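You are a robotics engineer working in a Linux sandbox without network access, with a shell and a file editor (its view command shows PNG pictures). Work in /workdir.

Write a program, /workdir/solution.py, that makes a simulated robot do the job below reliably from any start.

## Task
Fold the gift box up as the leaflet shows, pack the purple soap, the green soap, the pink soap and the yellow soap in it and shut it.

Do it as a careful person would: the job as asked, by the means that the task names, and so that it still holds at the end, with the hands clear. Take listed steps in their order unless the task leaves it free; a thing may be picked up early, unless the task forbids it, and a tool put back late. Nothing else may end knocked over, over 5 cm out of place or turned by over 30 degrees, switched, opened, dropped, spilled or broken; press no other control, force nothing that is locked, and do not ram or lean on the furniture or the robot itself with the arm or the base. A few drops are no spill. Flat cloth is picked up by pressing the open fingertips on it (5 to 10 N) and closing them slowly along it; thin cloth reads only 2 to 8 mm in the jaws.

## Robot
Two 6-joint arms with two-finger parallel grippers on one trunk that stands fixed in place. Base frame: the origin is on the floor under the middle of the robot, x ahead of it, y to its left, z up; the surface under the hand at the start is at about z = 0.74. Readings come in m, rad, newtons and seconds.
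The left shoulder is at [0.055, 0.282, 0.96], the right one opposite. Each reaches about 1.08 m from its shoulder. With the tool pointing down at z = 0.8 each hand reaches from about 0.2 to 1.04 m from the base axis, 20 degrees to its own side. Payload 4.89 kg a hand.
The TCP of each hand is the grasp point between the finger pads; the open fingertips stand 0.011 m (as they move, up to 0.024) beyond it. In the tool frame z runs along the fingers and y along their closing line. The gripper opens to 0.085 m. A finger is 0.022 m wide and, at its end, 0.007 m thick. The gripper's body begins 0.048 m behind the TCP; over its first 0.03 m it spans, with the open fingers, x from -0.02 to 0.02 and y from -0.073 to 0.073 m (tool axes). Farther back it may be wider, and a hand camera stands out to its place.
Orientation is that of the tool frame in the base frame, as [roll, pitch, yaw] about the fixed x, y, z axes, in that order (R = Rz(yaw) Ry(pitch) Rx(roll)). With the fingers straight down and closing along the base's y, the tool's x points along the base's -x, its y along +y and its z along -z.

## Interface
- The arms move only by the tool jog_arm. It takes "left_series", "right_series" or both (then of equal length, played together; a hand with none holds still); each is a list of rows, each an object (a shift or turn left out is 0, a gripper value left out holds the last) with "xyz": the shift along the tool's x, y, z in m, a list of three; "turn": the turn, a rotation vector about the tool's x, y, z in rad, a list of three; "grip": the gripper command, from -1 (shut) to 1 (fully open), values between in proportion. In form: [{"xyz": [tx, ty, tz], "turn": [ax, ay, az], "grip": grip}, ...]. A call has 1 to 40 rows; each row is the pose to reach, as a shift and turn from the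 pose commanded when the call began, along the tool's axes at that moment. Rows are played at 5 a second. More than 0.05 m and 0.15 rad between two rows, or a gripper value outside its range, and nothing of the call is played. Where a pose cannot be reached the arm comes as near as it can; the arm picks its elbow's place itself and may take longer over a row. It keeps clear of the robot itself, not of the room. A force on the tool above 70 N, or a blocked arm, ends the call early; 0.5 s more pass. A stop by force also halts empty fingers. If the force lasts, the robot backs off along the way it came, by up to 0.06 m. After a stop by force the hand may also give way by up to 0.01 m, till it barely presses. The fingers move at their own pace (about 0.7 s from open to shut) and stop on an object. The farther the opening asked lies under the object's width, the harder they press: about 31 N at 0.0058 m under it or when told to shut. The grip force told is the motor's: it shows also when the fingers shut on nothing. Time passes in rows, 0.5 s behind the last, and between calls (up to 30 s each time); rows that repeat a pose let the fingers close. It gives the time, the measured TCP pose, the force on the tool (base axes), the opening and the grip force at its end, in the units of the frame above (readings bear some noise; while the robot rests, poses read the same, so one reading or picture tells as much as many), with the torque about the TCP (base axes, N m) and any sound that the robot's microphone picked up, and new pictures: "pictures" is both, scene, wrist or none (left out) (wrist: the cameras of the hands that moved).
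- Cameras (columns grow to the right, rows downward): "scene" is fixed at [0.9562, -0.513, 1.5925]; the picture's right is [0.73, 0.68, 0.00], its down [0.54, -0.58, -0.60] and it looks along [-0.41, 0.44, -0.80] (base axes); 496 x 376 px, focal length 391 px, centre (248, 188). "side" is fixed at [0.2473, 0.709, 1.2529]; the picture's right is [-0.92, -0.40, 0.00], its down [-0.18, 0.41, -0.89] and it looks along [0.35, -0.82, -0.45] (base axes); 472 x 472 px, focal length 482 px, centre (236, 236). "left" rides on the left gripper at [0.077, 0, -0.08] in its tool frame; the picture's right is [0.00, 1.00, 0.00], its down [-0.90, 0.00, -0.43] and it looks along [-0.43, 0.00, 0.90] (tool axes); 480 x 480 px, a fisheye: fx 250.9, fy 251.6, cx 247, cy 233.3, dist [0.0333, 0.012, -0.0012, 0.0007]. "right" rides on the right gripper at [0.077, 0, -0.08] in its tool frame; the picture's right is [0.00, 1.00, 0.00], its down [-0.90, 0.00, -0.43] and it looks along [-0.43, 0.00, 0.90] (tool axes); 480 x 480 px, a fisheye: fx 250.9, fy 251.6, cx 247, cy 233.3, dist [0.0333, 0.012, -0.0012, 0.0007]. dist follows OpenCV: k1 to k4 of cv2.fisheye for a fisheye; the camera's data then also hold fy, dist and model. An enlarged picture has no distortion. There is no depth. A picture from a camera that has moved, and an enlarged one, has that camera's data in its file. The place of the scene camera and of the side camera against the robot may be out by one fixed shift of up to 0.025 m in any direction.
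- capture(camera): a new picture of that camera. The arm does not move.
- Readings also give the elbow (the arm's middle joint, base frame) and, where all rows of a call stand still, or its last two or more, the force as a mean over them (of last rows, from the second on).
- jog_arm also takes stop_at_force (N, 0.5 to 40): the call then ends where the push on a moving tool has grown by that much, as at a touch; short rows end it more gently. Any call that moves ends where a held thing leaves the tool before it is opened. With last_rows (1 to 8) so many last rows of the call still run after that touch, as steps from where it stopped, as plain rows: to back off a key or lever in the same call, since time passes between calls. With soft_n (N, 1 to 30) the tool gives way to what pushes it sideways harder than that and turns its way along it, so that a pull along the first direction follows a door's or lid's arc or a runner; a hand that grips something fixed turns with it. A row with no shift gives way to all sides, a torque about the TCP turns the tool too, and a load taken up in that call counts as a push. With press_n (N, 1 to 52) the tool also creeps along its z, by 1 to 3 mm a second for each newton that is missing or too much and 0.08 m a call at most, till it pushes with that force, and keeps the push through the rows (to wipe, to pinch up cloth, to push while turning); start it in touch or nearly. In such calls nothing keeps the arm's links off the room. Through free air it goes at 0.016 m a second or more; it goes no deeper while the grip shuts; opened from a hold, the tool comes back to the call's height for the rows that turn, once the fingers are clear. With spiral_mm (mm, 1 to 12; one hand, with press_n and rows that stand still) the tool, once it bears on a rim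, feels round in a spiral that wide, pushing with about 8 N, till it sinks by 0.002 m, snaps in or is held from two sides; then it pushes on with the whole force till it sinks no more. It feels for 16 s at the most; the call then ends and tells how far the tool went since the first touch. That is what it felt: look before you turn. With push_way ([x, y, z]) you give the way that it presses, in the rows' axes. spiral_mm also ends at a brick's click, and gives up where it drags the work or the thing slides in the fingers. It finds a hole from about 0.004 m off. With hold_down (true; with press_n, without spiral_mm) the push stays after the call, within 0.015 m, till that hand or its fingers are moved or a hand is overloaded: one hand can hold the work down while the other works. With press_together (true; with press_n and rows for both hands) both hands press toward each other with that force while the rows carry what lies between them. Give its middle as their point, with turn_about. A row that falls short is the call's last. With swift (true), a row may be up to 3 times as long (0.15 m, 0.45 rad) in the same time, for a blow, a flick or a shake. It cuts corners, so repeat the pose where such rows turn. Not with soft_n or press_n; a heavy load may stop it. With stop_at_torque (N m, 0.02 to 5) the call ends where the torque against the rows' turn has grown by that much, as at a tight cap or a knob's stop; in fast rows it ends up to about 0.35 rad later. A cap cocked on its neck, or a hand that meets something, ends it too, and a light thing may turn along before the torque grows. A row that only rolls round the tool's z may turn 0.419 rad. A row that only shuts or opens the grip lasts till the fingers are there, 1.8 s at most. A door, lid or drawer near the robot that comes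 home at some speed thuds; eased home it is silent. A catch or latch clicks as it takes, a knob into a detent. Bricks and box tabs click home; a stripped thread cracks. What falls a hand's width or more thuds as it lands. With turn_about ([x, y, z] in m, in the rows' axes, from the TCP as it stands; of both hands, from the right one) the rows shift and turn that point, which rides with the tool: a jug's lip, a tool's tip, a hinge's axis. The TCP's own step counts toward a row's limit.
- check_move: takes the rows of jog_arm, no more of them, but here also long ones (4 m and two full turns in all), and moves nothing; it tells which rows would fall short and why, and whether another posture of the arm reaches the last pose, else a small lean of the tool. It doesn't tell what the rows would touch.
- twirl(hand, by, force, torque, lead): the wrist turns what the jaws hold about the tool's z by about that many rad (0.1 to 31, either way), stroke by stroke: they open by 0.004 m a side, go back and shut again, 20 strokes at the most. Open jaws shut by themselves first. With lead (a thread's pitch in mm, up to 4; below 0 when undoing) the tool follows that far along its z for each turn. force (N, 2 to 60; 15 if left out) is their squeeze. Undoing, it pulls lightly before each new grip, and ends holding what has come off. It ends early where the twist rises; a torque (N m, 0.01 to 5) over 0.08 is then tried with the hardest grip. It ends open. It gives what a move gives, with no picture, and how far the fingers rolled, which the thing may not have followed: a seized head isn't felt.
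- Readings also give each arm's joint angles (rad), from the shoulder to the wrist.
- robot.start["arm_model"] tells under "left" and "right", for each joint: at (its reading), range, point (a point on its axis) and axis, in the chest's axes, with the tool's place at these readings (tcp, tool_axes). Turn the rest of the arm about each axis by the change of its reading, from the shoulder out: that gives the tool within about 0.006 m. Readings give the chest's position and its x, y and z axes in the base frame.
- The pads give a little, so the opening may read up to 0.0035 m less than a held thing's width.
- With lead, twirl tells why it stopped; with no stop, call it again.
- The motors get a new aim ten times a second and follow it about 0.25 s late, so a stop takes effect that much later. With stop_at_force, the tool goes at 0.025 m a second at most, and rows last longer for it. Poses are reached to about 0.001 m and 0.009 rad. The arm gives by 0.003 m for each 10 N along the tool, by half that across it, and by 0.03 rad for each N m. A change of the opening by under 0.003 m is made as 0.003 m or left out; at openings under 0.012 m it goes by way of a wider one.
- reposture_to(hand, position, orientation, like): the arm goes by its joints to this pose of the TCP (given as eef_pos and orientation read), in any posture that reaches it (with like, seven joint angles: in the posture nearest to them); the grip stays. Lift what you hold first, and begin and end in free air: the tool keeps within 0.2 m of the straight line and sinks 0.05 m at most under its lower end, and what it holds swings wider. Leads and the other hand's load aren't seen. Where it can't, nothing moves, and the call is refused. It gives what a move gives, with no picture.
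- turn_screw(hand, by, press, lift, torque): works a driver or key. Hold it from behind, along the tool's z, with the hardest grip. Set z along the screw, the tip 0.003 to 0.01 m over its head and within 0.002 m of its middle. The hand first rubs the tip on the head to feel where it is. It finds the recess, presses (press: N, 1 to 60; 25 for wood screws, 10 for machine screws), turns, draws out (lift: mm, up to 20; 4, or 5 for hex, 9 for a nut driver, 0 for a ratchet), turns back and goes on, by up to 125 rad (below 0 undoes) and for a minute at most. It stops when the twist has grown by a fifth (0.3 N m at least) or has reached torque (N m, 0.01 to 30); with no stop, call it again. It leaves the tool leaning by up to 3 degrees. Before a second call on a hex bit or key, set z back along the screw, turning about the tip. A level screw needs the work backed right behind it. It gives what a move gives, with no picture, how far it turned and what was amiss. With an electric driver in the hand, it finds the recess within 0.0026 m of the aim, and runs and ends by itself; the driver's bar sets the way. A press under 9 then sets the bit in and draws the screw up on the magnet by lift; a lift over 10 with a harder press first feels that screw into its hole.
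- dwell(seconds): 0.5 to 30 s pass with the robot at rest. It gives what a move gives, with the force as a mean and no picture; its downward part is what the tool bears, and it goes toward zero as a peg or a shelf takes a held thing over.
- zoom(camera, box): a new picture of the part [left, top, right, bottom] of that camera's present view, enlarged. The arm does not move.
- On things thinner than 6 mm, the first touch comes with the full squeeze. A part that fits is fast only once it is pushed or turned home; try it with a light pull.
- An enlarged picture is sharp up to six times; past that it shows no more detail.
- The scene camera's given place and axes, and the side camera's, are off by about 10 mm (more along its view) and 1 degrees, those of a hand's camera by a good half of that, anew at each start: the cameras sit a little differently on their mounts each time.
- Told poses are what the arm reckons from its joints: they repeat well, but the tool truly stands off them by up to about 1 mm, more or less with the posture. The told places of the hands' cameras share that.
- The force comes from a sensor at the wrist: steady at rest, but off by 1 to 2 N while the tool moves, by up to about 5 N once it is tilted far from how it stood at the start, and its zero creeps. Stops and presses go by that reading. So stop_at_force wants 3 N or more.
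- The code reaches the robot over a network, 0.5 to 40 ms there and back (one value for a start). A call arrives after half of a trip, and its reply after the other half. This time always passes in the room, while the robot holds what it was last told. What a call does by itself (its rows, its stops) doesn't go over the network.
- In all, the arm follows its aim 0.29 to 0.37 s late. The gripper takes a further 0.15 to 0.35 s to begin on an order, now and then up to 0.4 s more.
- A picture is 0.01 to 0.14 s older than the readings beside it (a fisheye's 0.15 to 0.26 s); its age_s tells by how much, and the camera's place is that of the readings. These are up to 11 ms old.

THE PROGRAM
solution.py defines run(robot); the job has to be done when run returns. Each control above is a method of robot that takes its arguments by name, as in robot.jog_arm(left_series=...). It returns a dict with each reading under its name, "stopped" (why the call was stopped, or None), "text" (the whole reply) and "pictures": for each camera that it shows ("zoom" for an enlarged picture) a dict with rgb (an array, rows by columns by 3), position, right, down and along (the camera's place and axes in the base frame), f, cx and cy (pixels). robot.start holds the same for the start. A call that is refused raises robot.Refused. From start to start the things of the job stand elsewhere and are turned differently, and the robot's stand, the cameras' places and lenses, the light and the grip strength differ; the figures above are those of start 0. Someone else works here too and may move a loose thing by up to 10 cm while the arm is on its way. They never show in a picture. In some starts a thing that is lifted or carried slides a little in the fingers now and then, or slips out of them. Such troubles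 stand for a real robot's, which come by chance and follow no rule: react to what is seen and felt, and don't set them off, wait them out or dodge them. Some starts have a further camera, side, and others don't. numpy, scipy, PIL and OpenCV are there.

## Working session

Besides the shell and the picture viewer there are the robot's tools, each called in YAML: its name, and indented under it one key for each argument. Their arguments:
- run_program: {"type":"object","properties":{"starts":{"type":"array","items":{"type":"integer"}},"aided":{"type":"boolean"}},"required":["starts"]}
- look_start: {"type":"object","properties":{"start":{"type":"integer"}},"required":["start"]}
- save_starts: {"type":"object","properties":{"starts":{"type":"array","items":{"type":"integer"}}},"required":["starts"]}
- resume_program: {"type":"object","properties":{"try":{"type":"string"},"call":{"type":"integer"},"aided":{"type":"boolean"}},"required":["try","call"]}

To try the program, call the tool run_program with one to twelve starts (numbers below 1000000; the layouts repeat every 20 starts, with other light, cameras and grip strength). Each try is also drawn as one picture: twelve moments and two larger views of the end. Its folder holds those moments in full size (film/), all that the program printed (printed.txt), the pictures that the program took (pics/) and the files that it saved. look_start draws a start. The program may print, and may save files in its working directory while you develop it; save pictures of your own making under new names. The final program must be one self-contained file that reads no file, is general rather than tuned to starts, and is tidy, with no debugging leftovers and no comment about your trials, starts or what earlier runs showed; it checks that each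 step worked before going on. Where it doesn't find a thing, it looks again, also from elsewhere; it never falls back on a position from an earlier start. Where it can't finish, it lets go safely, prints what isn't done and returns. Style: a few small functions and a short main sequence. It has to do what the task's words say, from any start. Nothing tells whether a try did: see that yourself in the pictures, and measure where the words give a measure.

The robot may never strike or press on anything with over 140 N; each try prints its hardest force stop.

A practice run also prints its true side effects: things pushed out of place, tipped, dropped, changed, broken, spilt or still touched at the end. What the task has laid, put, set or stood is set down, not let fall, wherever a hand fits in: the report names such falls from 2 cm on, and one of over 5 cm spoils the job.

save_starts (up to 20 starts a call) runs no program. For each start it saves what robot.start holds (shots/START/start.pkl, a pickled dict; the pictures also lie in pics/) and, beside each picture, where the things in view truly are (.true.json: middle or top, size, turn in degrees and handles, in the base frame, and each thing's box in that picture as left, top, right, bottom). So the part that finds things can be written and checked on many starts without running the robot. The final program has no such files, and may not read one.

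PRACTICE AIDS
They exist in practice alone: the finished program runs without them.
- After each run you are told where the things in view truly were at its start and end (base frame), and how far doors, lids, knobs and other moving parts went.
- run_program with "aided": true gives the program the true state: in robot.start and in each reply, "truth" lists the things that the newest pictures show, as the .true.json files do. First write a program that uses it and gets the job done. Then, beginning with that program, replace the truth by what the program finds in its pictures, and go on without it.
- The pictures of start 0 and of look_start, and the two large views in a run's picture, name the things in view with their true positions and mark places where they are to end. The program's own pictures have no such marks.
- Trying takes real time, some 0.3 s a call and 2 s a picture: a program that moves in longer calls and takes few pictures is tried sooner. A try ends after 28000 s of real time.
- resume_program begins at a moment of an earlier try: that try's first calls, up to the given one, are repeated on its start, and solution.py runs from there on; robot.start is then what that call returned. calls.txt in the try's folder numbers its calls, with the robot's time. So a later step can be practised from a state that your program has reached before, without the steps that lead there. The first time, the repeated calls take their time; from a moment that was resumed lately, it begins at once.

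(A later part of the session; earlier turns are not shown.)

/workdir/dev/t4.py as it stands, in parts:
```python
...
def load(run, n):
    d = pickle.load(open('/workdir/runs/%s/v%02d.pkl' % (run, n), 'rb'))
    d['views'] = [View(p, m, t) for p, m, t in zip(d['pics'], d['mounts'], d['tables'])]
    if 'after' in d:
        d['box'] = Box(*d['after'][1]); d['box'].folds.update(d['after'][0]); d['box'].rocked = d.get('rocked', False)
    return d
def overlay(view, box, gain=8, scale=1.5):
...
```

run_program:
  starts: [113,115,122,124,126,130,136,138]
  aided: true

```text
start 113: the program ran to its end; ended at 918 s after 511 calls; force stops 0; side effects: none; picture: runs/045_start113/film.png
truly, at the start (base frame, m): gift box middle [0.53, 0.02, 0.741], turned 54.0 degrees; soap middle [0.52, 0.468, 0.75], turned -168.0 degrees; gift box inside top [0.529, 0.021, 0.742], turned 54.0 degrees; soap middle [0.717, 0.227, 0.75], turned -18.0 degrees; soap middle [0.469, -0.269, 0.75], turned -96.0 degrees; soap middle [0.691, -0.404, 0.75], turned 127.0 degrees; gift box right back ear middle [0.51, 0.172, 0.741], turned to 0.0 degrees (shut 90.0, open 0.0); gift box right side middle [0.596, 0.111, 0.741], turned to -0.0 degrees (shut 90.0, open 0.0); gift box left front ear middle [0.551, -0.133, 0.741], turned to -0.0 degrees (shut 90.0, open 0.0); gift box right lid wing middle [0.419, 0.228, 0.741], turned to 0.0 degrees (shut 90.0, open 0.0); gift box inner wall middle [0.661, -0.075, 0.741], turned to -0.0 degrees (shut 90.0, open 0.0); gift box wall top middle [0.639, -0.058, 0.741], turned to -0.0 degrees (shut 90.0, open 0.0); gift box right front ear middle [0.682, 0.048, 0.741], turned to -0.0 degrees (shut 90.0, open 0.0); gift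 box front wall middle [0.616, -0.042, 0.741], turned to -0.0 degrees (shut 90.0, open 0.0); gift box back wall middle [0.444, 0.082, 0.741], turned to -0.0 degrees (shut 90.0, open 0.0); gift box left side middle [0.464, -0.071, 0.741], turned to 0.0 degrees (shut 90.0, open 0.0)
truly, at the end (base frame, m): gift box middle [0.5, -0.038, 0.741], turned 1.0 degrees; soap middle [0.47, -0.073, 0.752], turned -89.0 degrees; gift box inside top [0.5, -0.037, 0.742], turned 1.0 degrees; soap middle [0.5, 0.0, 0.752], turned 90.0 degrees; soap middle [0.543, -0.322, 0.75], turned -180.0 degrees; soap middle [0.691, -0.404, 0.75], turned 127.0 degrees; gift box wall top middle [0.501, -0.116, 0.793], turned to 87.6 degrees (shut 90.0, open 0.0); gift box right back ear middle [0.557, 0.041, 0.767], turned to 88.3 degrees (shut 90.0, open 0.0); gift box left back ear middle [0.439, 0.04, 0.767], turned to 85.8 degrees (shut 90.0, open 0.0); gift box right side middle [0.586, -0.037, 0.767], turned to 89.1 degrees (shut 90.0, open 0.0); gift box left side middle [0.413, -0.04, 0.767], turned to 89.1 degrees (shut 90.0, open 0.0); gift box inner wall middle [0.501, -0.113, 0.768], turned to 91.6 degrees (shut 90.0, open 0.0); gift box front wall middle [0.501, -0.118, 0.767], turned to 89.5 degrees (shut 90.0, open 0.0); gift box right front ear middle [0.558, -0.115, 0.767], turned to 89.6 degrees (shut 90.0, open 0.0); gift box back wall middle [0.498, 0.067, 0.742], turned to 2.9 degrees (shut 90.0, open 0.0); gift box left front ear middle [0.444, -0.117, 0.767], turned to 89.6 degrees (shut 90.0, open 0.0)
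truly, parts that move: gift box right back ear turns from 90 (shut) to 0 (open) degrees: 0 at the start, -4.3 to 153.1 on the way, 88.3 at the end; gift box right side turns from 90 (shut) to 0 (open) degrees: -0 at the start, -0 to 139.7 on the way, 89.1 at the end; gift box left front ear turns from 90 (shut) to 0 (open) degrees: -0 at the start, -11 to 151.1 on the way, 89.6 at the end; gift box right lid wing turns from 90 (shut) to 0 (open) degrees: 0 at the start, 0 to 154.8 on the way, 92.3 at the end; gift box inner wall turns from 90 (shut) to 0 (open) degrees: -0 at the start, -0 to 135.5 on the way, 91.6 at the end; gift box wall top turns from 90 (shut) to 0 (open) degrees: -0 at the start, -0.5 to 89.1 on the way, 87.6 at the end; gift box right front ear turns from 90 (shut) to 0 (open) degrees: -0 at the start, -4.3 to 152.1 on the way, 89.6 at the end; gift box front wall turns from 90 (shut) to 0 (open) degrees: -0 at the start, -0 to 90.6 on the way, 89.5 at the end

start 115: the program ran to its end; ended at 2085 s after 1587 calls; force stops 0; side effects: gift soap was dropped, not set down; gift soap was dropped, not set down; gift soap was dropped, not set down; soap was let fall 7 cm into its place; soap was let fall 8 cm into its place; soap was let fall 18 cm into its place; picture: runs/045_start115/film.png
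truly, at the start (base frame, m): gift box middle [0.595, 0.001, 0.741], turned -167.0 degrees; soap middle [0.778, 0.054, 0.75], turned 93.0 degrees; gift box inside top [0.595, -0.001, 0.742], turned -167.0 degrees; soap middle [0.55, 0.369, 0.75], turned 12.0 degrees; soap middle [0.658, -0.311, 0.752], turned -37.0 degrees; soap middle [0.581, -0.393, 0.75], turned -172.0 degrees; gift box lid middle [0.641, -0.202, 0.741], turned to -0.0 degrees (shut 90.0, open 0.0); gift box lid flap middle [0.662, -0.297, 0.741], turned to -0.0 degrees (shut 90.0, open 0.0); gift box inner wall middle [0.559, 0.159, 0.741], turned to -0.0 degrees (shut 90.0, open 0.0); gift box wall top middle [0.565, 0.131, 0.741], turned to -0.0 degrees (shut 90.0, open 0.0); gift box right lid wing middle [0.541, -0.228, 0.741], turned to 0.0 degrees (shut 90.0, open 0.0); gift box front wall middle [0.572, 0.104, 0.741], turned to -0.0 degrees (shut 90.0, open 0.0); gift box left front ear middle [0.68, 0.129, 0.741], turned to -0.0 degrees (shut 90.0, open 0.0); gift box left lid wing middle [0.742, -0.183, 0.741], turned to 0.0 degrees (shut 90.0, open 0.0); gift box back wall middle [0.618, -0.102, 0.741], turned to -0.0 degrees (shut 90.0, open 0.0); gift box right front ear middle [0.462, 0.08, 0.741], turned to -0.0 degrees (shut 90.0, open 0.0)
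truly, at the end (base frame, m): gift box middle [0.525, 0.028, 0.741], turned 177.0 degrees; soap middle [0.495, 0.065, 0.752], turned 88.0 degrees; gift box inside top [0.525, 0.027, 0.742], turned 177.0 degrees; soap middle [0.541, 0.055, 0.752], turned -84.0 degrees; soap middle [0.521, -0.059, 0.752], turned 88.0 degrees; soap middle [0.503, -0.449, 0.75], turned -179.0 degrees; gift box right back ear middle [0.462, -0.056, 0.766], turned to 70.6 degrees (shut 90.0, open 0.0); gift box left back ear middle [0.58, -0.061, 0.766], turned to 70.7 degrees (shut 90.0, open 0.0); gift box lid flap middle [0.512, -0.268, 0.767], turned to 52.1 degrees (shut 90.0, open 0.0); gift box back wall middle [0.52, -0.077, 0.741], turned to 0.0 degrees (shut 90.0, open 0.0); gift box right side middle [0.44, 0.032, 0.767], turned to 91.5 degrees (shut 90.0, open 0.0); gift box left side middle [0.61, 0.024, 0.767], turned to 91.5 degrees (shut 90.0, open 0.0); gift box wall top middle [0.528, 0.106, 0.793], turned to 86.4 degrees (shut 90.0, open 0.0); gift box right lid wing middle [0.434, -0.178, 0.765], turned to 92.7 degrees (shut 90.0, open 0.0); gift box left lid wing middle [0.597, -0.185, 0.765], turned to 91.6 degrees (shut 90.0, open 0.0); gift box lid middle [0.516, -0.179, 0.745], turned to 2.8 degrees (shut 90.0, open 0.0)
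truly, parts that move: gift box lid turns from 90 (shut) to 0 (open) degrees: -0 at the start, -0 to 17.3 on the way, 2.8 at the end; gift box lid flap turns from 90 (shut) to 0 (open) degrees: -0 at the start, -0 to 99.6 on the way, 52.1 at the end; gift box inner wall turns from 90 (shut) to 0 (open) degrees: -0 at the start, -0 to 126.6 on the way, 92.8 at the end; gift box wall top turns from 90 (shut) to 0 (open) degrees: -0 at the start, -0.5 to 88 on the way, 86.4 at the end; gift box right lid wing turns from 90 (shut) to 0 (open) degrees: 0 at the start, 0 to 155.5 on the way, 92.7 at the end; gift box front wall turns from 90 (shut) to 0 (open) degrees: -0 at the start, -0 to 90.5 on the way, 89.5 at the end; gift box left front ear turns from 90 (shut) to 0 (open) degrees: -0 at the start, -6.3 to 151.3 on the way, 89.6 at the end; gift box left lid wing turns from 90 (shut) to 0 (open) degrees: 0 at the start, 0 to 153.5 on the way, 91.6 at the end

start 122: the program ran to its end; ended at 988 s after 561 calls; force stops 0; side effects: none; picture: runs/045_start122/film.png
truly, at the start (base frame, m): gift box middle [0.687, 0.162, 0.741], turned -166.0 degrees; soap middle [0.845, 0.423, 0.75], turned 66.0 degrees; gift box inside top [0.687, 0.161, 0.742], turned -166.0 degrees; soap middle [0.913, 0.336, 0.75], turned 170.0 degrees; soap middle [0.797, -0.396, 0.75], turned -19.0 degrees; soap middle [0.747, -0.23, 0.75], turned -63.0 degrees; gift box lid flap middle [0.762, -0.134, 0.741], turned to 0.0 degrees (shut 90.0, open 0.0); gift box right lid wing middle [0.639, -0.068, 0.741], turned to 0.0 degrees (shut 90.0, open 0.0); gift box lid middle [0.738, -0.04, 0.741], turned to 0.0 degrees (shut 90.0, open 0.0); gift box right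 back ear middle [0.604, 0.033, 0.741], turned to 0.0 degrees (shut 90.0, open 0.0); gift box left lid wing middle [0.839, -0.018, 0.741], turned to 0.0 degrees (shut 90.0, open 0.0); gift box back wall middle [0.713, 0.059, 0.741], turned to -0.0 degrees (shut 90.0, open 0.0); gift box left back ear middle [0.821, 0.087, 0.741], turned to 0.0 degrees (shut 90.0, open 0.0); gift box right side middle [0.578, 0.134, 0.741], turned to -0.0 degrees (shut 90.0, open 0.0)
truly, at the end (base frame, m): gift box middle [0.697, 0.026, 0.741], turned -180.0 degrees; soap middle [0.664, 0.057, 0.752], turned -89.0 degrees; gift box inside top [0.697, 0.025, 0.742], turned -180.0 degrees; soap middle [0.726, 0.059, 0.763], turned 90.0 degrees; soap middle [0.696, -0.009, 0.752], turned -90.0 degrees; soap middle [0.692, -0.39, 0.75], turned 0.0 degrees; gift box wall top middle [0.696, 0.104, 0.793], turned to 87.2 degrees (shut 90.0, open 0.0); gift box right back ear middle [0.639, -0.052, 0.767], turned to 88.2 degrees (shut 90.0, open 0.0); gift box left back ear middle [0.756, -0.052, 0.767], turned to 87.3 degrees (shut 90.0, open 0.0); gift box right side middle [0.611, 0.026, 0.767], turned to 89.1 degrees (shut 90.0, open 0.0); gift box left side middle [0.783, 0.027, 0.767], turned to 89.1 degrees (shut 90.0, open 0.0); gift box inner wall middle [0.696, 0.101, 0.768], turned to 92.0 degrees (shut 90.0, open 0.0); gift box front wall middle [0.696, 0.106, 0.767], turned to 89.5 degrees (shut 90.0, open 0.0); gift box right front ear middle [0.639, 0.103, 0.767], turned to 89.6 degrees (shut 90.0, open 0.0); gift box left front ear middle [0.754, 0.104, 0.767], turned to 89.6 degrees (shut 90.0, open 0.0); gift box back wall middle [0.698, -0.08, 0.742], turned to 3.2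 degrees (shut 90.0, open 0.0)
truly, parts that move: gift box lid flap turns from 90 (shut) to 0 (open) degrees: 0 at the start, 0 to 100 on the way, 51.1 at the end; gift box right lid wing turns from 90 (shut) to 0 (open) degrees: 0 at the start, 0 to 156.1 on the way, 93.2 at the end; gift box lid turns from 90 (shut) to 0 (open) degrees: 0 at the start, 0 to 18.4 on the way, 2.1 at the end; gift box right back ear turns from 90 (shut) to 0 (open) degrees: 0 at the start, -6 to 152.6 on the way, 88.2 at the end; gift box left lid wing turns from 90 (shut) to 0 (open) degrees: 0 at the start, 0 to 156.1 on the way, 93.1 at the end; gift box back wall turns from 90 (shut) to 0 (open) degrees: -0 at the start, -0.7 to 85.5 on the way, 3.2 at the end; gift box left back ear turns from 90 (shut) to 0 (open) degrees: 0 at the start, -7.3 to 150.9 on the way, 87.3 at the end; gift box right side turns from 90 (shut) to 0 (open) degrees: -0 at the start, -0 to 140.6 on the way, 89.1 at the end

start 124: the program ran to its end; ended at 1211 s after 709 calls; force stops 0; side effects: soap was let fall 4 cm into its place; picture: runs/045_start124/film.png
truly, at the start (base frame, m): gift box middle [0.643, -0.042, 0.741], turned -142.0 degrees; soap middle [0.857, 0.291, 0.75], turned -169.0 degrees; gift box inside top [0.644, -0.043, 0.742], turned -142.0 degrees; soap middle [0.728, 0.287, 0.75], turned -118.0 degrees; soap middle [0.779, -0.384, 0.75], turned 108.0 degrees; soap middle [0.885, -0.234, 0.752], turned -137.0 degrees; gift box inner wall middle [0.543, 0.085, 0.741], turned to -0.0 degrees (shut 90.0, open 0.0); gift box left front ear middle [0.665, 0.111, 0.741], turned to 0.0 degrees (shut 90.0, open 0.0); gift box right lid wing middle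 [0.693, -0.272, 0.741], turned to 0.0 degrees (shut 90.0, open 0.0); gift box wall top middle [0.56, 0.064, 0.741], turned to -0.0 degrees (shut 90.0, open 0.0); gift box front wall middle [0.578, 0.041, 0.741], turned to -0.0 degrees (shut 90.0, open 0.0); gift box right back ear middle [0.62, -0.193, 0.741], turned to 0.0 degrees (shut 90.0, open 0.0); gift box lid flap middle [0.832, -0.282, 0.741], turned to -0.0 degrees (shut 90.0, open 0.0); gift box lid middle [0.772, -0.205, 0.741], turned to -0.0 degrees (shut 90.0, open 0.0); gift box left side middle [0.731, 0.028, 0.741], turned to 0.0 degrees (shut 90.0, open 0.0); gift box right front ear middle [0.489, -0.027, 0.741], turned to -0.0 degrees (shut 90.0, open 0.0)
truly, at the end (base frame, m): gift box middle [0.648, 0.029, 0.741], turned -175.0 degrees; soap middle [0.612, 0.069, 0.773], turned -16.0 degrees; gift box inside top [0.648, 0.028, 0.742], turned -175.0 degrees; soap middle [0.675, 0.063, 0.752], turned 95.0 degrees; soap middle [0.619, -0.008, 0.752], turned -85.0 degrees; soap middle [0.656, -0.005, 0.762], turned -85.0 degrees; gift box lid middle [0.649, 0.023, 0.802], turned to 86.0 degrees (shut 90.0, open 0.0); gift box back wall middle [0.655, -0.051, 0.767], turned to 87.3 degrees (shut 90.0, open 0.0); gift box left back ear middle [0.713, -0.043, 0.767], turned to 89.4 degrees (shut 90.0, open 0.0); gift box right back ear middle [0.596, -0.052, 0.767], turned to 89.4 degrees (shut 90.0, open 0.0); gift box left lid wing middle [0.729, 0.036, 0.782], turned to 92.5 degrees (shut 90.0, open 0.0); gift box right lid wing middle [0.567, 0.023, 0.782], turned to 92.7 degrees (shut 90.0, open 0.0); gift box left side middle [0.734, 0.036, 0.767], turned to 89.1 degrees (shut 90.0, open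 0.0); gift box right side middle [0.562, 0.023, 0.767], turned to 89.1 degrees (shut 90.0, open 0.0); gift box wall top middle [0.642, 0.107, 0.793], turned to 87.9 degrees (shut 90.0, open 0.0); gift box lid flap middle [0.642, 0.1, 0.789], turned to 91.9 degrees (shut 90.0, open 0.0)
truly, parts that move: gift box inner wall turns from 90 (shut) to 0 (open) degrees: -0 at the start, -0 to 129.2 on the way, 91.3 at the end; gift box left front ear turns from 90 (shut) to 0 (open) degrees: 0 at the start, -6.9 to 151.8 on the way, 89.6 at the end; gift box right lid wing turns from 90 (shut) to 0 (open) degrees: 0 at the start, 0 to 156.4 on the way, 92.7 at the end; gift box wall top turns from 90 (shut) to 0 (open) degrees: -0 at the start, -0 to 89.4 on the way, 87.9 at the end; gift box front wall turns from 90 (shut) to 0 (open) degrees: -0 at the start, -0 to 90.5 on the way, 89.5 at the end; gift box right back ear turns from 90 (shut) to 0 (open) degrees: 0 at the start, -6.6 to 150.1 on the way, 89.4 at the end; gift box lid flap turns from 90 (shut) to 0 (open) degrees: -0 at the start, -0 to 101 on the way, 91.9 at the end; gift box lid turns from 90 (shut) to 0 (open) degrees: -0 at the start, -0 to 86.1 on the way, 86 at the end

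start 126: the program ran to its end; ended at 1355 s after 829 calls; force stops 0; side effects: gift soap was dropped, not set down; soap was let fall 7 cm into its place; picture: runs/045_start126/film.png
truly, at the start (base frame, m): gift box middle [0.525, -0.095, 0.741], turned -146.0 degrees; soap middle [0.632, 0.165, 0.75], turned 39.0 degrees; gift box inside top [0.526, -0.096, 0.742], turned -146.0 degrees; soap middle [0.438, 0.219, 0.75], turned -90.0 degrees; soap middle [0.584, -0.522, 0.75], turned -119.0 degrees; soap middle [0.401, -0.364, 0.75], turned -26.0 degrees; gift box right lid wing middle [0.558, -0.328, 0.741], turned to 0.0 degrees (shut 90.0, open 0.0); gift box lid middle [0.641, -0.267, 0.741], turned to 0.0 degrees (shut 90.0, open 0.0); gift box right back ear middle [0.491, -0.245, 0.741], turned to 0.0 degrees (shut 90.0, open 0.0); gift box lid flap middle [0.696, -0.349, 0.741], turned to 0.0 degrees (shut 90.0, open 0.0); gift box left front ear middle [0.558, 0.056, 0.741], turned to -0.0 degrees (shut 90.0, open 0.0); gift box left side middle [0.618, -0.032, 0.741], turned to -0.0 degrees (shut 90.0, open 0.0); gift box back wall middle [0.584, -0.183, 0.741], turned to -0.0 degrees (shut 90.0, open 0.0); gift box front wall middle [0.466, -0.007, 0.741], turned to -0.0 degrees (shut 90.0, open 0.0); gift box wall top middle [0.45, 0.016, 0.741], turned to -0.0 degrees (shut 90.0, open 0.0); leaflet middle [0.857, -0.036, 0.873], turned -84.0 degrees
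truly, at the end (base frame, m): gift box middle [0.478, 0.29, 0.741], turned -177.0 degrees; soap middle [0.443, 0.322, 0.752], turned -87.0 degrees; gift box inside top [0.478, 0.289, 0.742], turned -177.0 degrees; soap middle [0.519, 0.327, 0.763], turned -133.0 degrees; soap middle [0.447, 0.251, 0.752], turned 93.0 degrees; soap middle [0.486, 0.259, 0.762], turned 93.0 degrees; gift box wall top middle [0.473, 0.367, 0.793], turned to 87.8 degrees (shut 90.0, open 0.0); gift box lid flap middle [0.493, -0.002, 0.786], turned to 52.0 degrees (shut 90.0, open 0.0); gift box inner wall middle [0.474, 0.364, 0.768], turned to 91.4 degrees (shut 90.0, open 0.0); gift box front wall middle [0.473, 0.369, 0.767], turned to 89.5 degrees (shut 90.0, open 0.0); gift box left front ear middle [0.531, 0.37, 0.767], turned to 89.6 degrees (shut 90.0, open 0.0); gift box right front ear middle [0.416, 0.364, 0.767], turned to 89.6 degrees (shut 90.0, open 0.0); gift box left side middle [0.564, 0.294, 0.767], turned to 89.1 degrees (shut 90.0, open 0.0); gift box right side middle [0.391, 0.285, 0.767], turned to 89.1 degrees (shut 90.0, open 0.0); gift box left back ear middle [0.54, 0.214, 0.767], turned to 86.9 degrees (shut 90.0, open 0.0); gift box right back ear middle [0.423, 0.208, 0.767], turned to 86.8 degrees (shut 90.0, open 0.0)
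truly, parts that move: gift box right lid wing turns from 90 (shut) to 0 (open) degrees: 0 at the start, 0 to 155.3 on the way, 92.6 at the end; gift box lid turns from 90 (shut) to 0 (open) degrees: 0 at the start, 0 to 19.1 on the way, 4.9 at the end; gift box right back ear turns from 90 (shut) to 0 (open) degrees: 0 at the start, -7.2 to 150.4 on the way, 86.8 at the end; gift box lid flap turns from 90 (shut) to 0 (open) degrees: 0 at the start, 0 to 100.5 on the way, 52 at the end; gift box left front ear turns from 90 (shut) to 0 (open) degrees: -0 at the start, -6.7 to 150.7 on the way, 89.6 at the end; gift box left side turns from 90 (shut) to 0 (open) degrees: -0 at the start, -0 to 140.9 on the way, 89.1 at the end; gift box back wall turns from 90 (shut) to 0 (open) degrees: -0 at the start, -1.6 to 84.7 on the way, 3.7 at the end; gift box front wall turns from 90 (shut) to 0 (open) degrees: -0 at the start, -0 to 90.5 on the way, 89.5 at the end

start 130: the program ran to its end; ended at 2110 s after 1567 calls; force stops 1, the hardest at 79 N; side effects: gift soap was dropped, not set down; soap was let fall 18 cm into its place; picture: runs/045_start130/film.png
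truly, at the start (base frame, m): gift box middle [0.719, 0.068, 0.741], turned -170.0 degrees; soap middle [0.915, 0.146, 0.75], turned -158.0 degrees; gift box inside top [0.72, 0.067, 0.742], turned -170.0 degrees; soap middle [0.824, 0.313, 0.75], turned 131.0 degrees; soap middle [0.792, -0.398, 0.75], turned 108.0 degrees; soap middle [0.623, -0.32, 0.75], turned 107.0 degrees; gift box wall top middle [0.696, 0.2, 0.741], turned to -0.0 degrees (shut 90.0, open 0.0); gift box inner wall middle [0.691, 0.227, 0.741], turned to -0.0 degrees (shut 90.0, open 0.0); gift box front wall middle [0.701, 0.172, 0.741], turned to -0.0 degrees (shut 90.0, open 0.0); gift box right front ear middle [0.591, 0.153, 0.741], turned to -0.0 degrees (shut 90.0, open 0.0); gift box left front ear middle [0.811, 0.192, 0.741], turned to -0.0 degrees (shut 90.0, open 0.0); gift box right side middle [0.609, 0.048, 0.741], turned to -0.0 degrees (shut 90.0, open 0.0); gift box left side middle [0.83, 0.087, 0.741], turned to -0.0 degrees (shut 90.0, open 0.0); gift box lid flap middle [0.772, -0.233, 0.741], turned to 0.0 degrees (shut 90.0, open 0.0); gift box right lid wing middle [0.655, -0.158, 0.741], turned to 0.0 degrees (shut 90.0, open 0.0); gift box back wall middle [0.738, -0.036, 0.741], turned to -0.0 degrees (shut 90.0, open 0.0)
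truly, at the end (base frame, m): gift box middle [0.725, 0.042, 0.741], turned -162.0 degrees; soap middle [0.685, 0.059, 0.752], turned 108.0 degrees; gift box inside top [0.726, 0.041, 0.742], turned -162.0 degrees; soap middle [0.744, 0.081, 0.752], turned -72.0 degrees; soap middle [0.707, -0.004, 0.752], turned 109.0 degrees; soap middle [0.751, -0.05, 0.752], turned -142.0 degrees; gift box right back ear middle [0.694, -0.05, 0.767], turned to 88.0 degrees (shut 90.0, open 0.0); gift box left back ear middle [0.804, -0.014, 0.766], turned to 88.4 degrees (shut 90.0, open 0.0); gift box right lid wing middle [0.713, -0.181, 0.772], turned to 93.0 degrees (shut 90.0, open 0.0); gift box back wall middle [0.758, -0.058, 0.741], turned to 0.0 degrees (shut 90.0, open 0.0); gift box right side middle [0.643, 0.015, 0.767], turned to 89.1 degrees (shut 90.0, open 0.0); gift box left side middle [0.806, 0.069, 0.767], turned to 91.5 degrees (shut 90.0, open 0.0); gift box left lid wing middle [0.867, -0.13, 0.772], turned to 93.1 degrees (shut 90.0, open 0.0); gift box wall top middle [0.701, 0.116, 0.793], turned to 86.8 degrees (shut 90.0, open 0.0); gift box lid middle [0.79, -0.155, 0.751], turned to 7.8 degrees (shut 90.0, open 0.0); gift box inner wall middle [0.702, 0.113, 0.768], turned to 92.3 degrees (shut 90.0, open 0.0)
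truly, parts that move: gift box wall top turns from 90 (shut) to 0 (open) degrees: -0 at the start, -0 to 88.5 on the way, 86.8 at the end; gift box inner wall turns from 90 (shut) to 0 (open) degrees: -0 at the start, -0 to 126.7 on the way, 92.3 at the end; gift box front wall turns from 90 (shut) to 0 (open) degrees: -0 at the start, -0 to 90.5 on the way, 89.5 at the end; gift box right front ear turns from 90 (shut) to 0 (open) degrees: -0 at the start, -6.9 to 155.6 on the way, 89.6 at the end; gift box left front ear turns from 90 (shut) to 0 (open) degrees: -0 at the start, -8.1 to 150.6 on the way, 89.6 at the end; gift box right side turns from 90 (shut) to 0 (open) degrees: -0 at the start, -0 to 141 on the way, 89.1 at the end; gift box left side turns from 90 (shut) to 0 (open) degrees: -0 at the start, -0 to 141.6 on the way, 91.5 at the end; gift box lid flap turns from 90 (shut) to 0 (open) degrees: 0 at the start, -8.4 to 65.2 on the way, -6.8 at the end

start 136: the program ran to its end; ended at 147 s after 120 calls; force stops 0; side effects: none; picture: runs/045_start136/film.png
truly, at the start (base frame, m): gift box middle [0.737, -0.055, 0.741], turned 4.0 degrees; soap middle [0.558, 0.41, 0.75], turned 168.0 degrees; gift box inside top [0.737, -0.053, 0.742], turned 4.0 degrees; soap middle [0.758, 0.335, 0.75], turned -174.0 degrees; soap middle [0.869, -0.374, 0.75], turned 76.0 degrees; soap middle [0.718, -0.386, 0.75], turned 155.0 degrees; gift box lid flap middle [0.716, 0.25, 0.741], turned to 0.0 degrees (shut 90.0, open 0.0); gift box lid middle [0.723, 0.153, 0.741], turned to 0.0 degrees (shut 90.0, open 0.0); gift box left lid wing middle [0.62, 0.149, 0.741], turned to 0.0 degrees (shut 90.0, open 0.0); gift box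 right lid wing middle [0.825, 0.163, 0.741], turned to 0.0 degrees (shut 90.0, open 0.0); gift box inner wall middle [0.748, -0.216, 0.741], turned to -0.0 degrees (shut 90.0, open 0.0); gift box wall top middle [0.746, -0.188, 0.741], turned to -0.0 degrees (shut 90.0, open 0.0); gift box front wall middle [0.744, -0.16, 0.741], turned to -0.0 degrees (shut 90.0, open 0.0); gift box left front ear middle [0.632, -0.168, 0.741], turned to -0.0 degrees (shut 90.0, open 0.0); gift box back wall middle [0.73, 0.051, 0.741], turned to -0.0 degrees (shut 90.0, open 0.0); gift box left back ear middle [0.618, 0.043, 0.741], turned to 0.0 degrees (shut 90.0, open 0.0)
truly, at the end (base frame, m): gift box middle [0.634, -0.029, 0.741], turned 0.0 degrees; soap middle [0.558, 0.41, 0.75], turned 168.0 degrees; gift box inside top [0.634, -0.028, 0.742], turned 0.0 degrees; soap middle [0.758, 0.335, 0.75], turned -174.0 degrees; soap middle [0.869, -0.374, 0.75], turned 76.0 degrees; soap middle [0.718, -0.386, 0.75], turned 155.0 degrees; gift box wall top middle [0.634, -0.163, 0.741], turned to 0.2 degrees (shut 90.0, open 0.0); gift box inner wall middle [0.634, -0.191, 0.741], turned to -0.0 degrees (shut 90.0, open 0.0); gift box front wall middle [0.634, -0.135, 0.741], turned to 0.0 degrees (shut 90.0, open 0.0); gift box lid middle [0.633, 0.178, 0.741], turned to 0.0 degrees (shut 90.0, open 0.0); gift box back wall middle [0.633, 0.076, 0.741], turned to -0.0 degrees (shut 90.0, open 0.0); gift box right front ear middle [0.742, -0.135, 0.754], turned to 0.0 degrees (shut 90.0, open 0.0); gift box right back ear middle [0.741, 0.076, 0.754], turned to 0.0 degrees (shut 90.0, open 0.0); gift box left lid wing middle [0.53, 0.182, 0.741], turned to 0.0 degrees (shut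 90.0, open 0.0); gift box right lid wing middle [0.736, 0.183, 0.741], turned to 0.0 degrees (shut 90.0, open 0.0); gift box left front ear middle [0.522, -0.136, 0.741], turned to 0.0 degrees (shut 90.0, open 0.0)
truly, parts that move: gift box lid flap turns from 90 (shut) to 0 (open) degrees: 0 at the start, 0 to 0 on the way, 0 at the end; gift box lid turns from 90 (shut) to 0 (open) degrees: 0 at the start, 0 to 0 on the way, 0 at the end; gift box left lid wing turns from 90 (shut) to 0 (open) degrees: 0 at the start, 0 to 0 on the way, 0 at the end; gift box right lid wing turns from 90 (shut) to 0 (open) degrees: 0 at the start, 0 to 0 on the way, 0 at the end; gift box inner wall turns from 90 (shut) to 0 (open) degrees: -0 at the start, -0 to -0 on the way, -0 at the end; gift box wall top turns from 90 (shut) to 0 (open) degrees: -0 at the start, -0 to 0.2 on the way, 0.2 at the end; gift box front wall turns from 90 (shut) to 0 (open) degrees: -0 at the start, -0 to -0 on the way, 0 at the end; gift box left front ear turns from 90 (shut) to 0 (open) degrees: -0 at the start, -0 to -0 on the way, 0 at the end

start 138: the program ran to its end; ended at 983 s after 576 calls; force stops 0; side effects: gift soap was dropped, not set down; soap was let fall 7 cm into its place; picture: runs/045_start138/film.png
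truly, at the start (base frame, m): gift box middle [0.587, 0.145, 0.741], turned -173.0 degrees; soap middle [0.678, 0.51, 0.75], turned 18.0 degrees; gift box inside top [0.588, 0.144, 0.742], turned -173.0 degrees; soap middle [0.743, 0.437, 0.75], turned -8.0 degrees; soap middle [0.568, -0.213, 0.751], turned -34.0 degrees; soap middle [0.662, -0.225, 0.75], turned 87.0 degrees; gift box lid middle [0.611, -0.061, 0.741], turned to -0.0 degrees (shut 90.0, open 0.0); gift box left lid wing middle [0.714, -0.053, 0.741], turned to 0.0 degrees (shut 90.0, open 0.0); gift box lid flap middle [0.623, -0.158, 0.741], turned to -0.0 degrees (shut 90.0, open 0.0); gift box back wall middle [0.6, 0.04, 0.741], turned to -0.0 degrees (shut 90.0, open 0.0); gift box right lid wing middle [0.51, -0.076, 0.741], turned to 0.0 degrees (shut 90.0, open 0.0); gift box left back ear middle [0.711, 0.054, 0.741], turned to 0.0 degrees (shut 90.0, open 0.0); gift box right back ear middle [0.489, 0.028, 0.741], turned to 0.0 degrees (shut 90.0, open 0.0); gift box left side middle [0.699, 0.158, 0.741], turned to -0.0 degrees (shut 90.0, open 0.0); gift box inner wall middle [0.569, 0.306, 0.741], turned to -0.0 degrees (shut 90.0, open 0.0); gift box right side middle [0.476, 0.132, 0.741], turned to 0.0 degrees (shut 90.0, open 0.0)
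truly, at the end (base frame, m): gift box middle [0.638, 0.021, 0.741], turned -178.0 degrees; soap middle [0.601, 0.051, 0.752], turned 99.0 degrees; gift box inside top [0.638, 0.02, 0.742], turned -178.0 degrees; soap middle [0.67, 0.051, 0.752], turned -89.0 degrees; soap middle [0.639, -0.013, 0.752], turned -88.0 degrees; soap middle [0.678, -0.39, 0.75], turned 1.0 degrees; gift box wall top middle [0.634, 0.099, 0.793], turned to 87.2 degrees (shut 90.0, open 0.0); gift box left back ear middle [0.7, -0.055, 0.767], turned to 86.5 degrees (shut 90.0, open 0.0); gift box right back ear middle [0.583, -0.059, 0.767], turned to 87.5 degrees (shut 90.0, open 0.0); gift box left side middle [0.724, 0.025, 0.767], turned to 89.1 degrees (shut 90.0, open 0.0); gift box right side middle [0.551, 0.018, 0.767], turned to 89.1 degrees (shut 90.0, open 0.0); gift box inner wall middle [0.635, 0.096, 0.768], turned to 92.0 degrees (shut 90.0, open 0.0); gift box front wall middle [0.634, 0.101, 0.767], turned to 89.5 degrees (shut 90.0, open 0.0); gift box left front ear middle [0.692, 0.101, 0.767], turned to 89.6 degrees (shut 90.0, open 0.0); gift box right front ear middle [0.577, 0.096, 0.767], turned to 89.6 degrees (shut 90.0, open 0.0); gift box back wall middle [0.642, -0.084, 0.742], turned to 2.3 degrees (shut 90.0, open 0.0)
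truly, parts that move: gift box lid turns from 90 (shut) to 0 (open) degrees: -0 at the start, -0 to 18.8 on the way, 2.3 at the end; gift box left lid wing turns from 90 (shut) to 0 (open) degrees: 0 at the start, 0 to 156.2 on the way, 93.2 at the end; gift box lid flap turns from 90 (shut) to 0 (open) degrees: -0 at the start, -0 to 99.8 on the way, 50.9 at the end; gift box back wall turns from 90 (shut) to 0 (open) degrees: -0 at the start, -0.6 to 85.3 on the way, 2.3 at the end; gift box right lid wing turns from 90 (shut) to 0 (open) degrees: 0 at the start, 0 to 156.2 on the way, 93.2 at the end; gift box left back ear turns from 90 (shut) to 0 (open) degrees: 0 at the start, -7 to 149.7 on the way, 86.5 at the end; gift box right back ear turns from 90 (shut) to 0 (open) degrees: 0 at the start, -6.9 to 151.6 on the way, 87.5 at the end; gift box left side turns from 90 (shut) to 0 (open) degrees: -0 at the start, -0 to 141.1 on the way, 89.1 at the end
```

```bash
cd /workdir; sed -n '/===== fold_sides/,$p' runs/045_start136/log.txt | sed -E 's/  */ /g' | cut -c1-130 | head -14; for s in 113 122 138 124; do echo "== $s"; sed -n '/===== pack/,$p' runs/045_start$s/log.txt | sed -E 's/  */ /g; s/ [LR][BF]E=[0-9]+\??//g; s/ [LR]S=[0-9]+\??//g; s/ FW=[0-9]+\?? IW=[0-9]+\??//; s/ [LR]LW=[0-9]+\??//g; s/ WT=[0-9]+\??//; s/ flap=5[0-9]\??//' | grep -v 'shot\|left the tool' | cut -c1-110 | head -36 | grep -v ' ok n' ; done
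```

```text
#46 56 ===== fold_sides
#50 65 hold r tip [ -0.6 -15.6 6.5] F [ 4.6 -2.6 24. ] gap 0.0
#53 68 v04 ok n173 m0.22 x428 (631 -28 89.8) err [2.6 0.5] -0.2 (side,-1)=1 (side,1)=109 | 
#56 74 edge l tip [-144.3 15.6 4.4] F [-11.1 -2. -0.6] gap 0.0
#62 83 v05 ok n133 m0.24 x277 (632 -28 90.1) err [2. 1.1] 0.1 (side,-1)=112 | RS=30
#62 83 ===== fold_ears
#67 91 pinch r tip [ 86. -34.7 25.2] F [0.1 0.5 0.1] gap 0.0
#71 94 v06 ok n191 m0.37 x128 (632 -29 90.3) err [ 1.6 -0.4] 0.3 (side,1)=111 | RS=30?
#71 94 TROUBLE the side wall was missed
#74 94 shot trouble RS=30? tilt 0
#82 108 pinch r tip [ 86. -34.5 26. ] F [-0.7 -0.2 -0.6] gap 0.0
#86 112 v07 ok n159 m0.42 x167 (633 -29 90.3) err [ 1.4 -0.4] 0.3 (side,1)=112 | RS=30
#86 112 TROUBLE the side wall was missed
#89 112 shot trouble RS=30 tilt 0
== 113
#343 654 ===== pack
#350 665 v35 purple (520 467) w42 r0.6 err [-0.3 -0.5] -1 z10 tilt 0
#358 682 INJECT purple [ -8.7 220.7 0. ]
#359 682 soaps (-20, 230, 12, 0)
#361 683 v36 purple (515 203) w42 r1.4 err [1.2 0.7] 2 z12 tilt 0
#361 683 packed purple False [-21.2 230.5 0. ] BW=24
#366 690 v37 purple (513 201) w42 r0.6 err [-0.6 -0.7] -1 z12 tilt 0
#369 693 v38 purple (515 200) w42 r0.5 err [ 0.6 -1.7] -0 z12 tilt 0
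#377 709 v39 BAD n147 m1.65 x1207 (499 -28 91.1) err [1.3 7.8] 0.1 | BW=25 lid=4
#386 721 v41 purple (471 -71) w42 r0.3 err [ 1.2 -0.7] 1 z12 tilt 0
#386 721 packed purple True [ 29.7 -35.3 0. ] BW=25 lid=4?
#392 732 v42 green (717 226) w42 r0.9 err [-0.5 -0.8] 3 z10 tilt 0
#395 734 v43 green (717 227) w42 r0.3 err [-0.3 0. ] -0 z10 tilt 0
#403 749 INJECT green [ -1.7 229.6 0. ]
#404 749 soaps (31, -38, 12, 0) (-1, 235, 12, 0)
#406 750 v44 green (502 201) w42 r1.0 err [2.4 0.8] 1 z12 tilt 0
#406 750 packed green False [ -3.2 236. 0. ]
#411 757 v45 green (501 200) w42 r0.4 err [0.8 0.1] 0 z12 tilt 0
#414 760 v46 green (502 199) w42 r0.4 err [ 1.6 -0.6] 0 z12 tilt 0
#423 777 v47 BAD n98 m0.35 x10990 (501 -35 90.3) err [-0.7 2.8] -0.7 | lid=3?
#426 780 v48 BAD n115 m0.74 x4361 (501 -35 90.3) err [-0.7 2.8] -0.7 | lid=3?
#426 780 v49 BAD n90 m1.92 x3629 (500 158 -89.7) err [ -1.2 -196. ] 179.3 | lid=3?
#426 780 TROUBLE the box is not seen in the shape it should have
#438 803 v50 green (501 1) w42 r1.3 err [0.7 1.2] 3 z12 tilt 0
#441 807 v51 green (502 1) w42 r0.7 err [1.9 1. ] 1 z12 tilt 0
#449 818 v52 BAD n100 m0.45 x10355 (501 -35 90.3) err [-0.7 2.8] -0.7 | BW=3 lid=3?
#452 821 v53 BAD n121 m0.68 x4076 (501 -35 90.3) err [-0.7 2.8] -0.7 | BW=3 lid=3?
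#452 821 v54 BAD n99 m2.15 x3385 (504 154 -89.7) err [ -5.2 -192. ] 179.3 | BW=3 lid=3?
#452 821 TROUBLE the box is not seen in the shape it should have
#464 844 v55 green (500 0) w42 r1.0 err [0.7 0. ] 2 z12 tilt 0
#467 848 v56 green (501 0) w42 r0.7 err [1.5 0.4] 1 z12 tilt 0
#475 859 v57 BAD n99 m0.38 x10112 (501 -35 90.3) err [-0.7 2.8] -0.7 | BW=3 lid=3?
#478 862 v58 BAD n118 m0.67 x4037 (501 -35 90.3) err [-0.7 2.8] -0.7 | BW=3 lid=3?
#478 862 v59 BAD n76 m1.52 x3389 (504 158 -89.7) err [ -5.2 -196. ] 179.3 | BW=3 lid=3?
#478 862 TROUBLE the box is not seen in the shape it should have
== 122
#333 634 ===== pack
#339 643 v35 purple (842 423) w42 r0.5 err [-2.6 -0.4] 0 z10 tilt 0
#342 647 v36 purple (844 421) w42 r0.5 err [-1.4 -2. ] 0 z10 tilt 0
#347 657 !! heard: thud
#349 658 v37 purple (802 423) w42 r2.2 err [-5.5 -0.7] 5 z10 tilt 0
#349 658 packed purple False [-107.8 -397.9 0. ] BW=31 lid=4
#354 662 v38 purple (805 424) w42 r0.6 err [-2.4 -0.1] -1 z10 tilt 0
#357 665 v39 purple (805 423) w42 r0.5 err [-1.6 -1.3] -0 z10 tilt 0
#371 689 v41 purple (663 57) w42 r0.9 err [-0.6 -0.4] -0 z12 tilt 0
#371 689 packed purple True [ 31.8 -31.3 0. ] BW=31 lid=4?
#377 699 v42 green (911 335) w42 r0.3 err [-1.7 -1.1] 1 z10 tilt 0
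#380 701 v43 green (911 335) w42 r0.2 err [-1.6 -0.7] 0 z10 tilt 0
#388 717 INJECT green [ 7.7 -79. 0. ]
#389 717 soaps (31, -32, 12, 0) (87, -104, 21, 90)
#391 718 v44 green (610 130) w20 r1.0 err [1.7 0.6] 1 z21 tilt 90
#391 718 packed green False [ 85.2 -104.5 0. ] BW=31? lid=4?
#396 724 v45 green (607 128) w20 r0.3 err [-1.4 -0.8] -1 z21 tilt 90
#399 728 v46 green (607 130) w20 r0.5 err [-0.7 1. ] -1 z21 tilt 90
#410 746 v47 green (695 195) w20 r0.4 err [-1. -0.5] 1 z21 tilt 90
#410 746 packed green False [ -0.3 -169.1 0. ] BW=31? lid=4?
#416 751 v48 green (695 194) w20 r0.4 err [-1.4 -0.8] 1 z21 tilt 90
#419 756 v49 green (696 196) w20 r0.3 err [-0.2 0.9] 1 z21 tilt 90
#433 775 v51 green (725 58) w20 r1.0 err [-0.9 -0.1] 1 z23 tilt 90
#433 775 packed green True [-29.8 -32.4 0. ] BW=31 lid=4?
#439 785 v52 pink (793 -396) w42 r0.6 err [-3.9 0.2] 0 z10 tilt 0
#442 787 v53 pink (794 -395) w42 r0.5 err [-3.2 1.4] -0 z10 tilt 0
#450 805 INJECT pink [ 7.5 172.7 0. ]
#451 805 soaps (31, -32, 12, 0) (-31, -33, 23, 90) (8, 171, 12, 0)
#453 806 v54 pink (688 -146) w42 r0.4 err [-0.8 0.1] 2 z12 tilt 0
#453 806 packed pink False [ 8.4 171.2 0. ]
#458 813 v55 pink (687 -145) w42 r0.3 err [-2.1 0.6] 2 z12 tilt 0
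#461 817 v56 pink (688 -144) w42 r0.4 err [-0.8 2.1] 1 z12 tilt 0
#470 836 v57 BAD n98 m0.59 x15145 (696 25 -89.7) err [1.4 0.6] 0.3 | lid=2?
#473 840 v58 BAD n117 m0.56 x5892 (696 25 -89.7) err [1.4 0.6] 0.3 | lid=2?
== 138
#342 641 ===== pack
#348 652 v37 purple (676 510) w42 r0.9 err [-1.7 -0.4] -3 z10 tilt 0
#351 654 v38 purple (677 509) w42 r0.7 err [-1.4 -0.9] -0 z10 tilt 0
#359 671 INJECT purple [ 2.3 -62.1 0. ]
#360 671 soaps (-9, -157, 10, 180)
#362 672 v39 purple (642 177) w42 r1.2 err [ 1.3 -0.9] -0 z10 tilt 180
#362 672 packed purple False [ -10.2 -155.9 0. ] BW=29? lid=4?
#367 678 v40 purple (640 177) w42 r0.8 err [-1.3 -1.2] -1 z10 tilt 180
#370 682 v41 purple (642 180) w42 r0.9 err [0.9 2.2] -0 z10 tilt 180
#384 701 v43 purple (606 51) w42 r0.8 err [-0.1 0.1] 0 z12 tilt 180
#384 701 packed purple True [ 30.6 -31.5 0. ] BW=29 lid=4?
#390 710 v44 green (742 437) w42 r0.3 err [-1.4 -0. ] 1 z10 tilt 0
#398 726 INJECT green [ 9.9 -42.4 0. ]
#399 726 soaps (36, -31, 12, 180) (-33, -28, 12, 180)
#401 727 v45 green NONE r4.3
#404 730 packed green False [-35.2 -23.7 0. ] BW=29? lid=4
#409 735 v46 green (669 47) w42 r2.4 err [-0.9 -3.2] 0 z12 tilt 180
#412 740 v47 green NONE r4.3
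#415 742 v48 green (669 47) w42 r3.2 err [-1.2 -2.8] 2 z12 tilt 180
#415 742 packed green False [-32.1 -25.1 0. ] BW=29 lid=4?
#420 748 v49 green (669 47) w42 r1.8 err [-0.9 -2.7] 0 z12 tilt 180
#423 752 v50 green NONE r4.2
#426 754 v51 green NONE r3.3
#429 756 packed green False [-35.6 -31.7 0. ] BW=29? lid=4
#434 762 v52 green (670 47) w42 r2.1 err [-0.2 -3.2] 0 z12 tilt 180
#437 767 v53 green NONE r4.4
#440 769 v54 green (670 47) w42 r3.2 err [-0.4 -2.8] 2 z12 tilt 180
#440 769 packed green False [-32.9 -25. 0. ] BW=29 lid=4?
#446 776 v55 green (669 47) w42 r2.2 err [-0.6 -3.5] 0 z12 tilt 180
#449 780 v56 green NONE r4.1
#452 782 v57 green (669 47) w42 r3.1 err [-0.5 -3.1] 2 z12 tilt 180
#452 782 packed green False [-32.8 -24.7 0. ] BW=29 lid=4?
#458 792 v58 pink (572 -389) w42 r0.4 err [-2.7 1. ] -1 z10 tilt 0
#466 808 INJECT pink [ 13.2 163. 0. ]
#467 808 soaps (36, -32, 12, 180) (-33, -28, 12, 180) (13, 179, 12, 0)
== 124
#368 706 ===== pack
#374 716 v40 purple (854 288) w42 r0.5 err [-2.8 -3. ] -1 z10 tilt 0
#377 719 v41 purple (855 287) w42 r0.5 err [-2.5 -3.5] -0 z10 tilt 0
#385 735 INJECT purple [ 2.6 -54.5 0. ]
#386 735 soaps (25, -26, 33, 90)
#388 736 v42 purple NONE r7.6
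#391 739 packed purple False [ 26.8 -11.2 0. ] BW=30? lid=4
#396 745 v43 purple (629 50) w20 r2.8 err [8.4 0.9] 85 z33 tilt 90
#399 747 v44 purple (629 47) w20 r2.7 err [ 7.9 -2. ] 81 z33 tilt 90
#413 767 v46 purple (614 58) w20 r3.8 err [ 1.2 -8.3] 10 z33 tilt 90
#413 767 packed purple True [ 30.4 -34.7 0. ] BW=30 lid=4?
#419 776 v47 green (663 300) w42 r0.4 err [-1.3 -1.8] -1 z10 tilt 0
#426 786 v48 green (673 329) w42 r0.4 err [-1.4 -1.2] 0 z10 tilt 0
#426 786 packed green False [ -51.4 -299.6 0. ] BW=30? lid=4
#431 792 v49 green (672 328) w42 r0.4 err [-2.2 -2.2] 1 z10 tilt 0
#434 794 v50 green (672 328) w42 r0.3 err [-1.5 -1.8] 1 z10 tilt 0
#440 803 v51 green (662 331) w42 r0.4 err [-0.8 -1.8] -1 z10 tilt 0
#440 803 packed green False [ -41.3 -303. 0. ] BW=30? lid=4
#445 808 v52 green (662 331) w42 r0.4 err [-1.3 -2.2] -0 z10 tilt 0
#448 810 v53 green (662 332) w42 r0.4 err [-0.8 -1.2] 0 z10 tilt 0
#462 832 v55 green (675 58) w42 r2.7 err [-0.3 -4.2] 1 z12 tilt 0
#462 832 packed green True [-30. -29.6 0. ] BW=30 lid=4?
#468 843 v56 pink (757 -486) w42 r0.7 err [-3.4 -0.1] -0 z10 tilt 0
#474 858 !! heard: thud
#476 860 INJECT pink [-17. 249.6 0. ]
#477 860 soaps (31, -44, 33, 90) (-31, -34, 12, 0) (-22, 225, 12, 0)
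#479 862 v57 pink (689 -199) w42 r0.5 err [ 0.5 -2.2] 1 z12 tilt 0
#479 862 packed pink False [-22.4 227.7 0. ] flap=45
#484 868 v58 pink (687 -197) w42 r0.3 err [-1.6 -0.3] 0 z12 tilt 0
#487 872 v59 pink (689 -199) w42 r0.2 err [-0.1 -2. ] 0 z12 tilt 0
#495 885 v60 BAD n102 m0.52 x13422 (647 26 -85.0) err [0.9 3.2] -0.0 | lid=2? flap=45?
#498 887 v61 BAD n124 m0.43 x5438 (647 26 -85.0) err [0.9 3.2] -0.0 | lid=2? flap=45?
#498 887 v62 BAD n55 m1.25 x4260 (664 -154 95.0) err [ -0. -183.7] 180.0 | lid=2? flap=45?
#498 887 TROUBLE the box is not seen in the shape it should have
```

```bash
cd /workdir/dev && cat > t11.py <<'E'
from t4 import *
COL = {'table': (0, 160, 0), 'card': (0, 120, 255), 'white': (255, 255, 255), 'purple': (200, 0, 120), 'green': (0, 255, 160), 'pink': (200, 150, 255), 'yellow': (0, 255, 255)}
ims = []
for a in sys.argv[1:]:
    run, n = a.split(':'); d = load(run, int(n)); v = d['views'][0]
    im = overlay(v, d['box'], scale=1) if 'box' in d else v.picture['rgb'][..., ::-1].copy()
    m = np.zeros_like(im)
    for k, c in COL.items(): m[v.masks[k] > 0] = c
    m[(v.masks['backdrop'] > 0) & (v.masks['table'] == 0)] = (200, 160, 0)
    ims.append(np.vstack([im[40:380], m[40:380]]))
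cv2.imwrite('t.png', np.hstack(ims))
E
python3 t11.py 045_start136:3 045_start136:4 045_start136:5; cd ..;  for s in 115 126 130; do echo "== $s"; sed -n '/===== pack/,$p' runs/045_start$s/log.txt | sed -E 's/  */ /g; s/ [LR][BF]E=[0-9]+\??//g; s/ [LR]S=[0-9]+\??//g; s/ FW=[0-9]+\?? IW=[0-9]+\??//; s/ [LR]LW=[0-9]+\??//g; s/ WT=[0-9]+\??//; s/ flap=5[0-9]\??//; s/ lid=[0-9]\??//' | grep 'soaps\|TROUBLE\|force\|FAILED\|=====\|True' | cut -c1-100 | head -12 ; done
```

```text
== 115
#346 665 ===== pack
#361 690 soaps (-5, -40, 12, 0)
#385 720 packed purple True [ 32.1 -36.8 0. ] BW=30
#399 744 soaps (31, -37, 12, 0) (-15, -29, 12, 0)
#549 932 soaps (31, -37, 12, 0) (-15, -30, 12, 0) (0, 84, 15, 6)
#778 1189 TROUBLE the pink soap is not in the box
#1045 1485 TROUBLE the pink soap is not in the box
#1313 1782 TROUBLE the pink soap is not in the box
#1581 2080 TROUBLE the pink soap is not in the box
#1587 2085 FAILED pack: the pink soap is not in the box
== 126
#388 712 ===== pack
#403 738 soaps (-23, -40, 12, 0)
#430 769 packed purple True [ 32.2 -34.7 0. ] BW=29
#444 792 soaps (31, -35, 12, 0) (-45, -35, 23, 90)
#590 977 soaps (30, -36, 12, 0) (-45, -36, 23, 90) (-13, 228, 12, 0)
#612 1008 TROUBLE the box is not seen in the shape it should have
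#650 1068 packed pink True [32.6 36.7 0. ] BW=3
#679 1111 TROUBLE the box is not seen in the shape it should have
#753 1202 ===== shut
#779 1266 TROUBLE the box is not seen in the shape it should have
#792 1279 TROUBLE the box is not seen in the shape it should have
== 130
#337 636 ===== pack
#352 662 soaps (-69, -160, 10, 180)
#376 694 packed purple True [ 32.2 -30. 0. ] BW=2 flap=-8?
#390 720 soaps (30, -30, 12, 180) (6, -120, 10, 0)
#446 791 packed green True [-29.1 -28. 0. ] BW=2 flap=-8?
#465 824 soaps (31, -29, 12, 180) (-32, -32, 12, 0) (-10, 225, 13, 0)
#490 862 packed pink True [31.2 34.8 0. ] flap=-7?
#505 889 soaps (30, -31, 12, 180) (-32, -33, 12, 0) (30, 35, 12, 0) (6, 119, 13, 1)
#529 919 packed yellow True [ 3.1 95.7 0. ] flap=-7?
#728 1152 TROUBLE the yellow soap is not in the box
#733 1155 !! force left [ -4.5 20.6 -38.2]
#733 1155 !! force right [ 4.2 -19.7 38.7]
```

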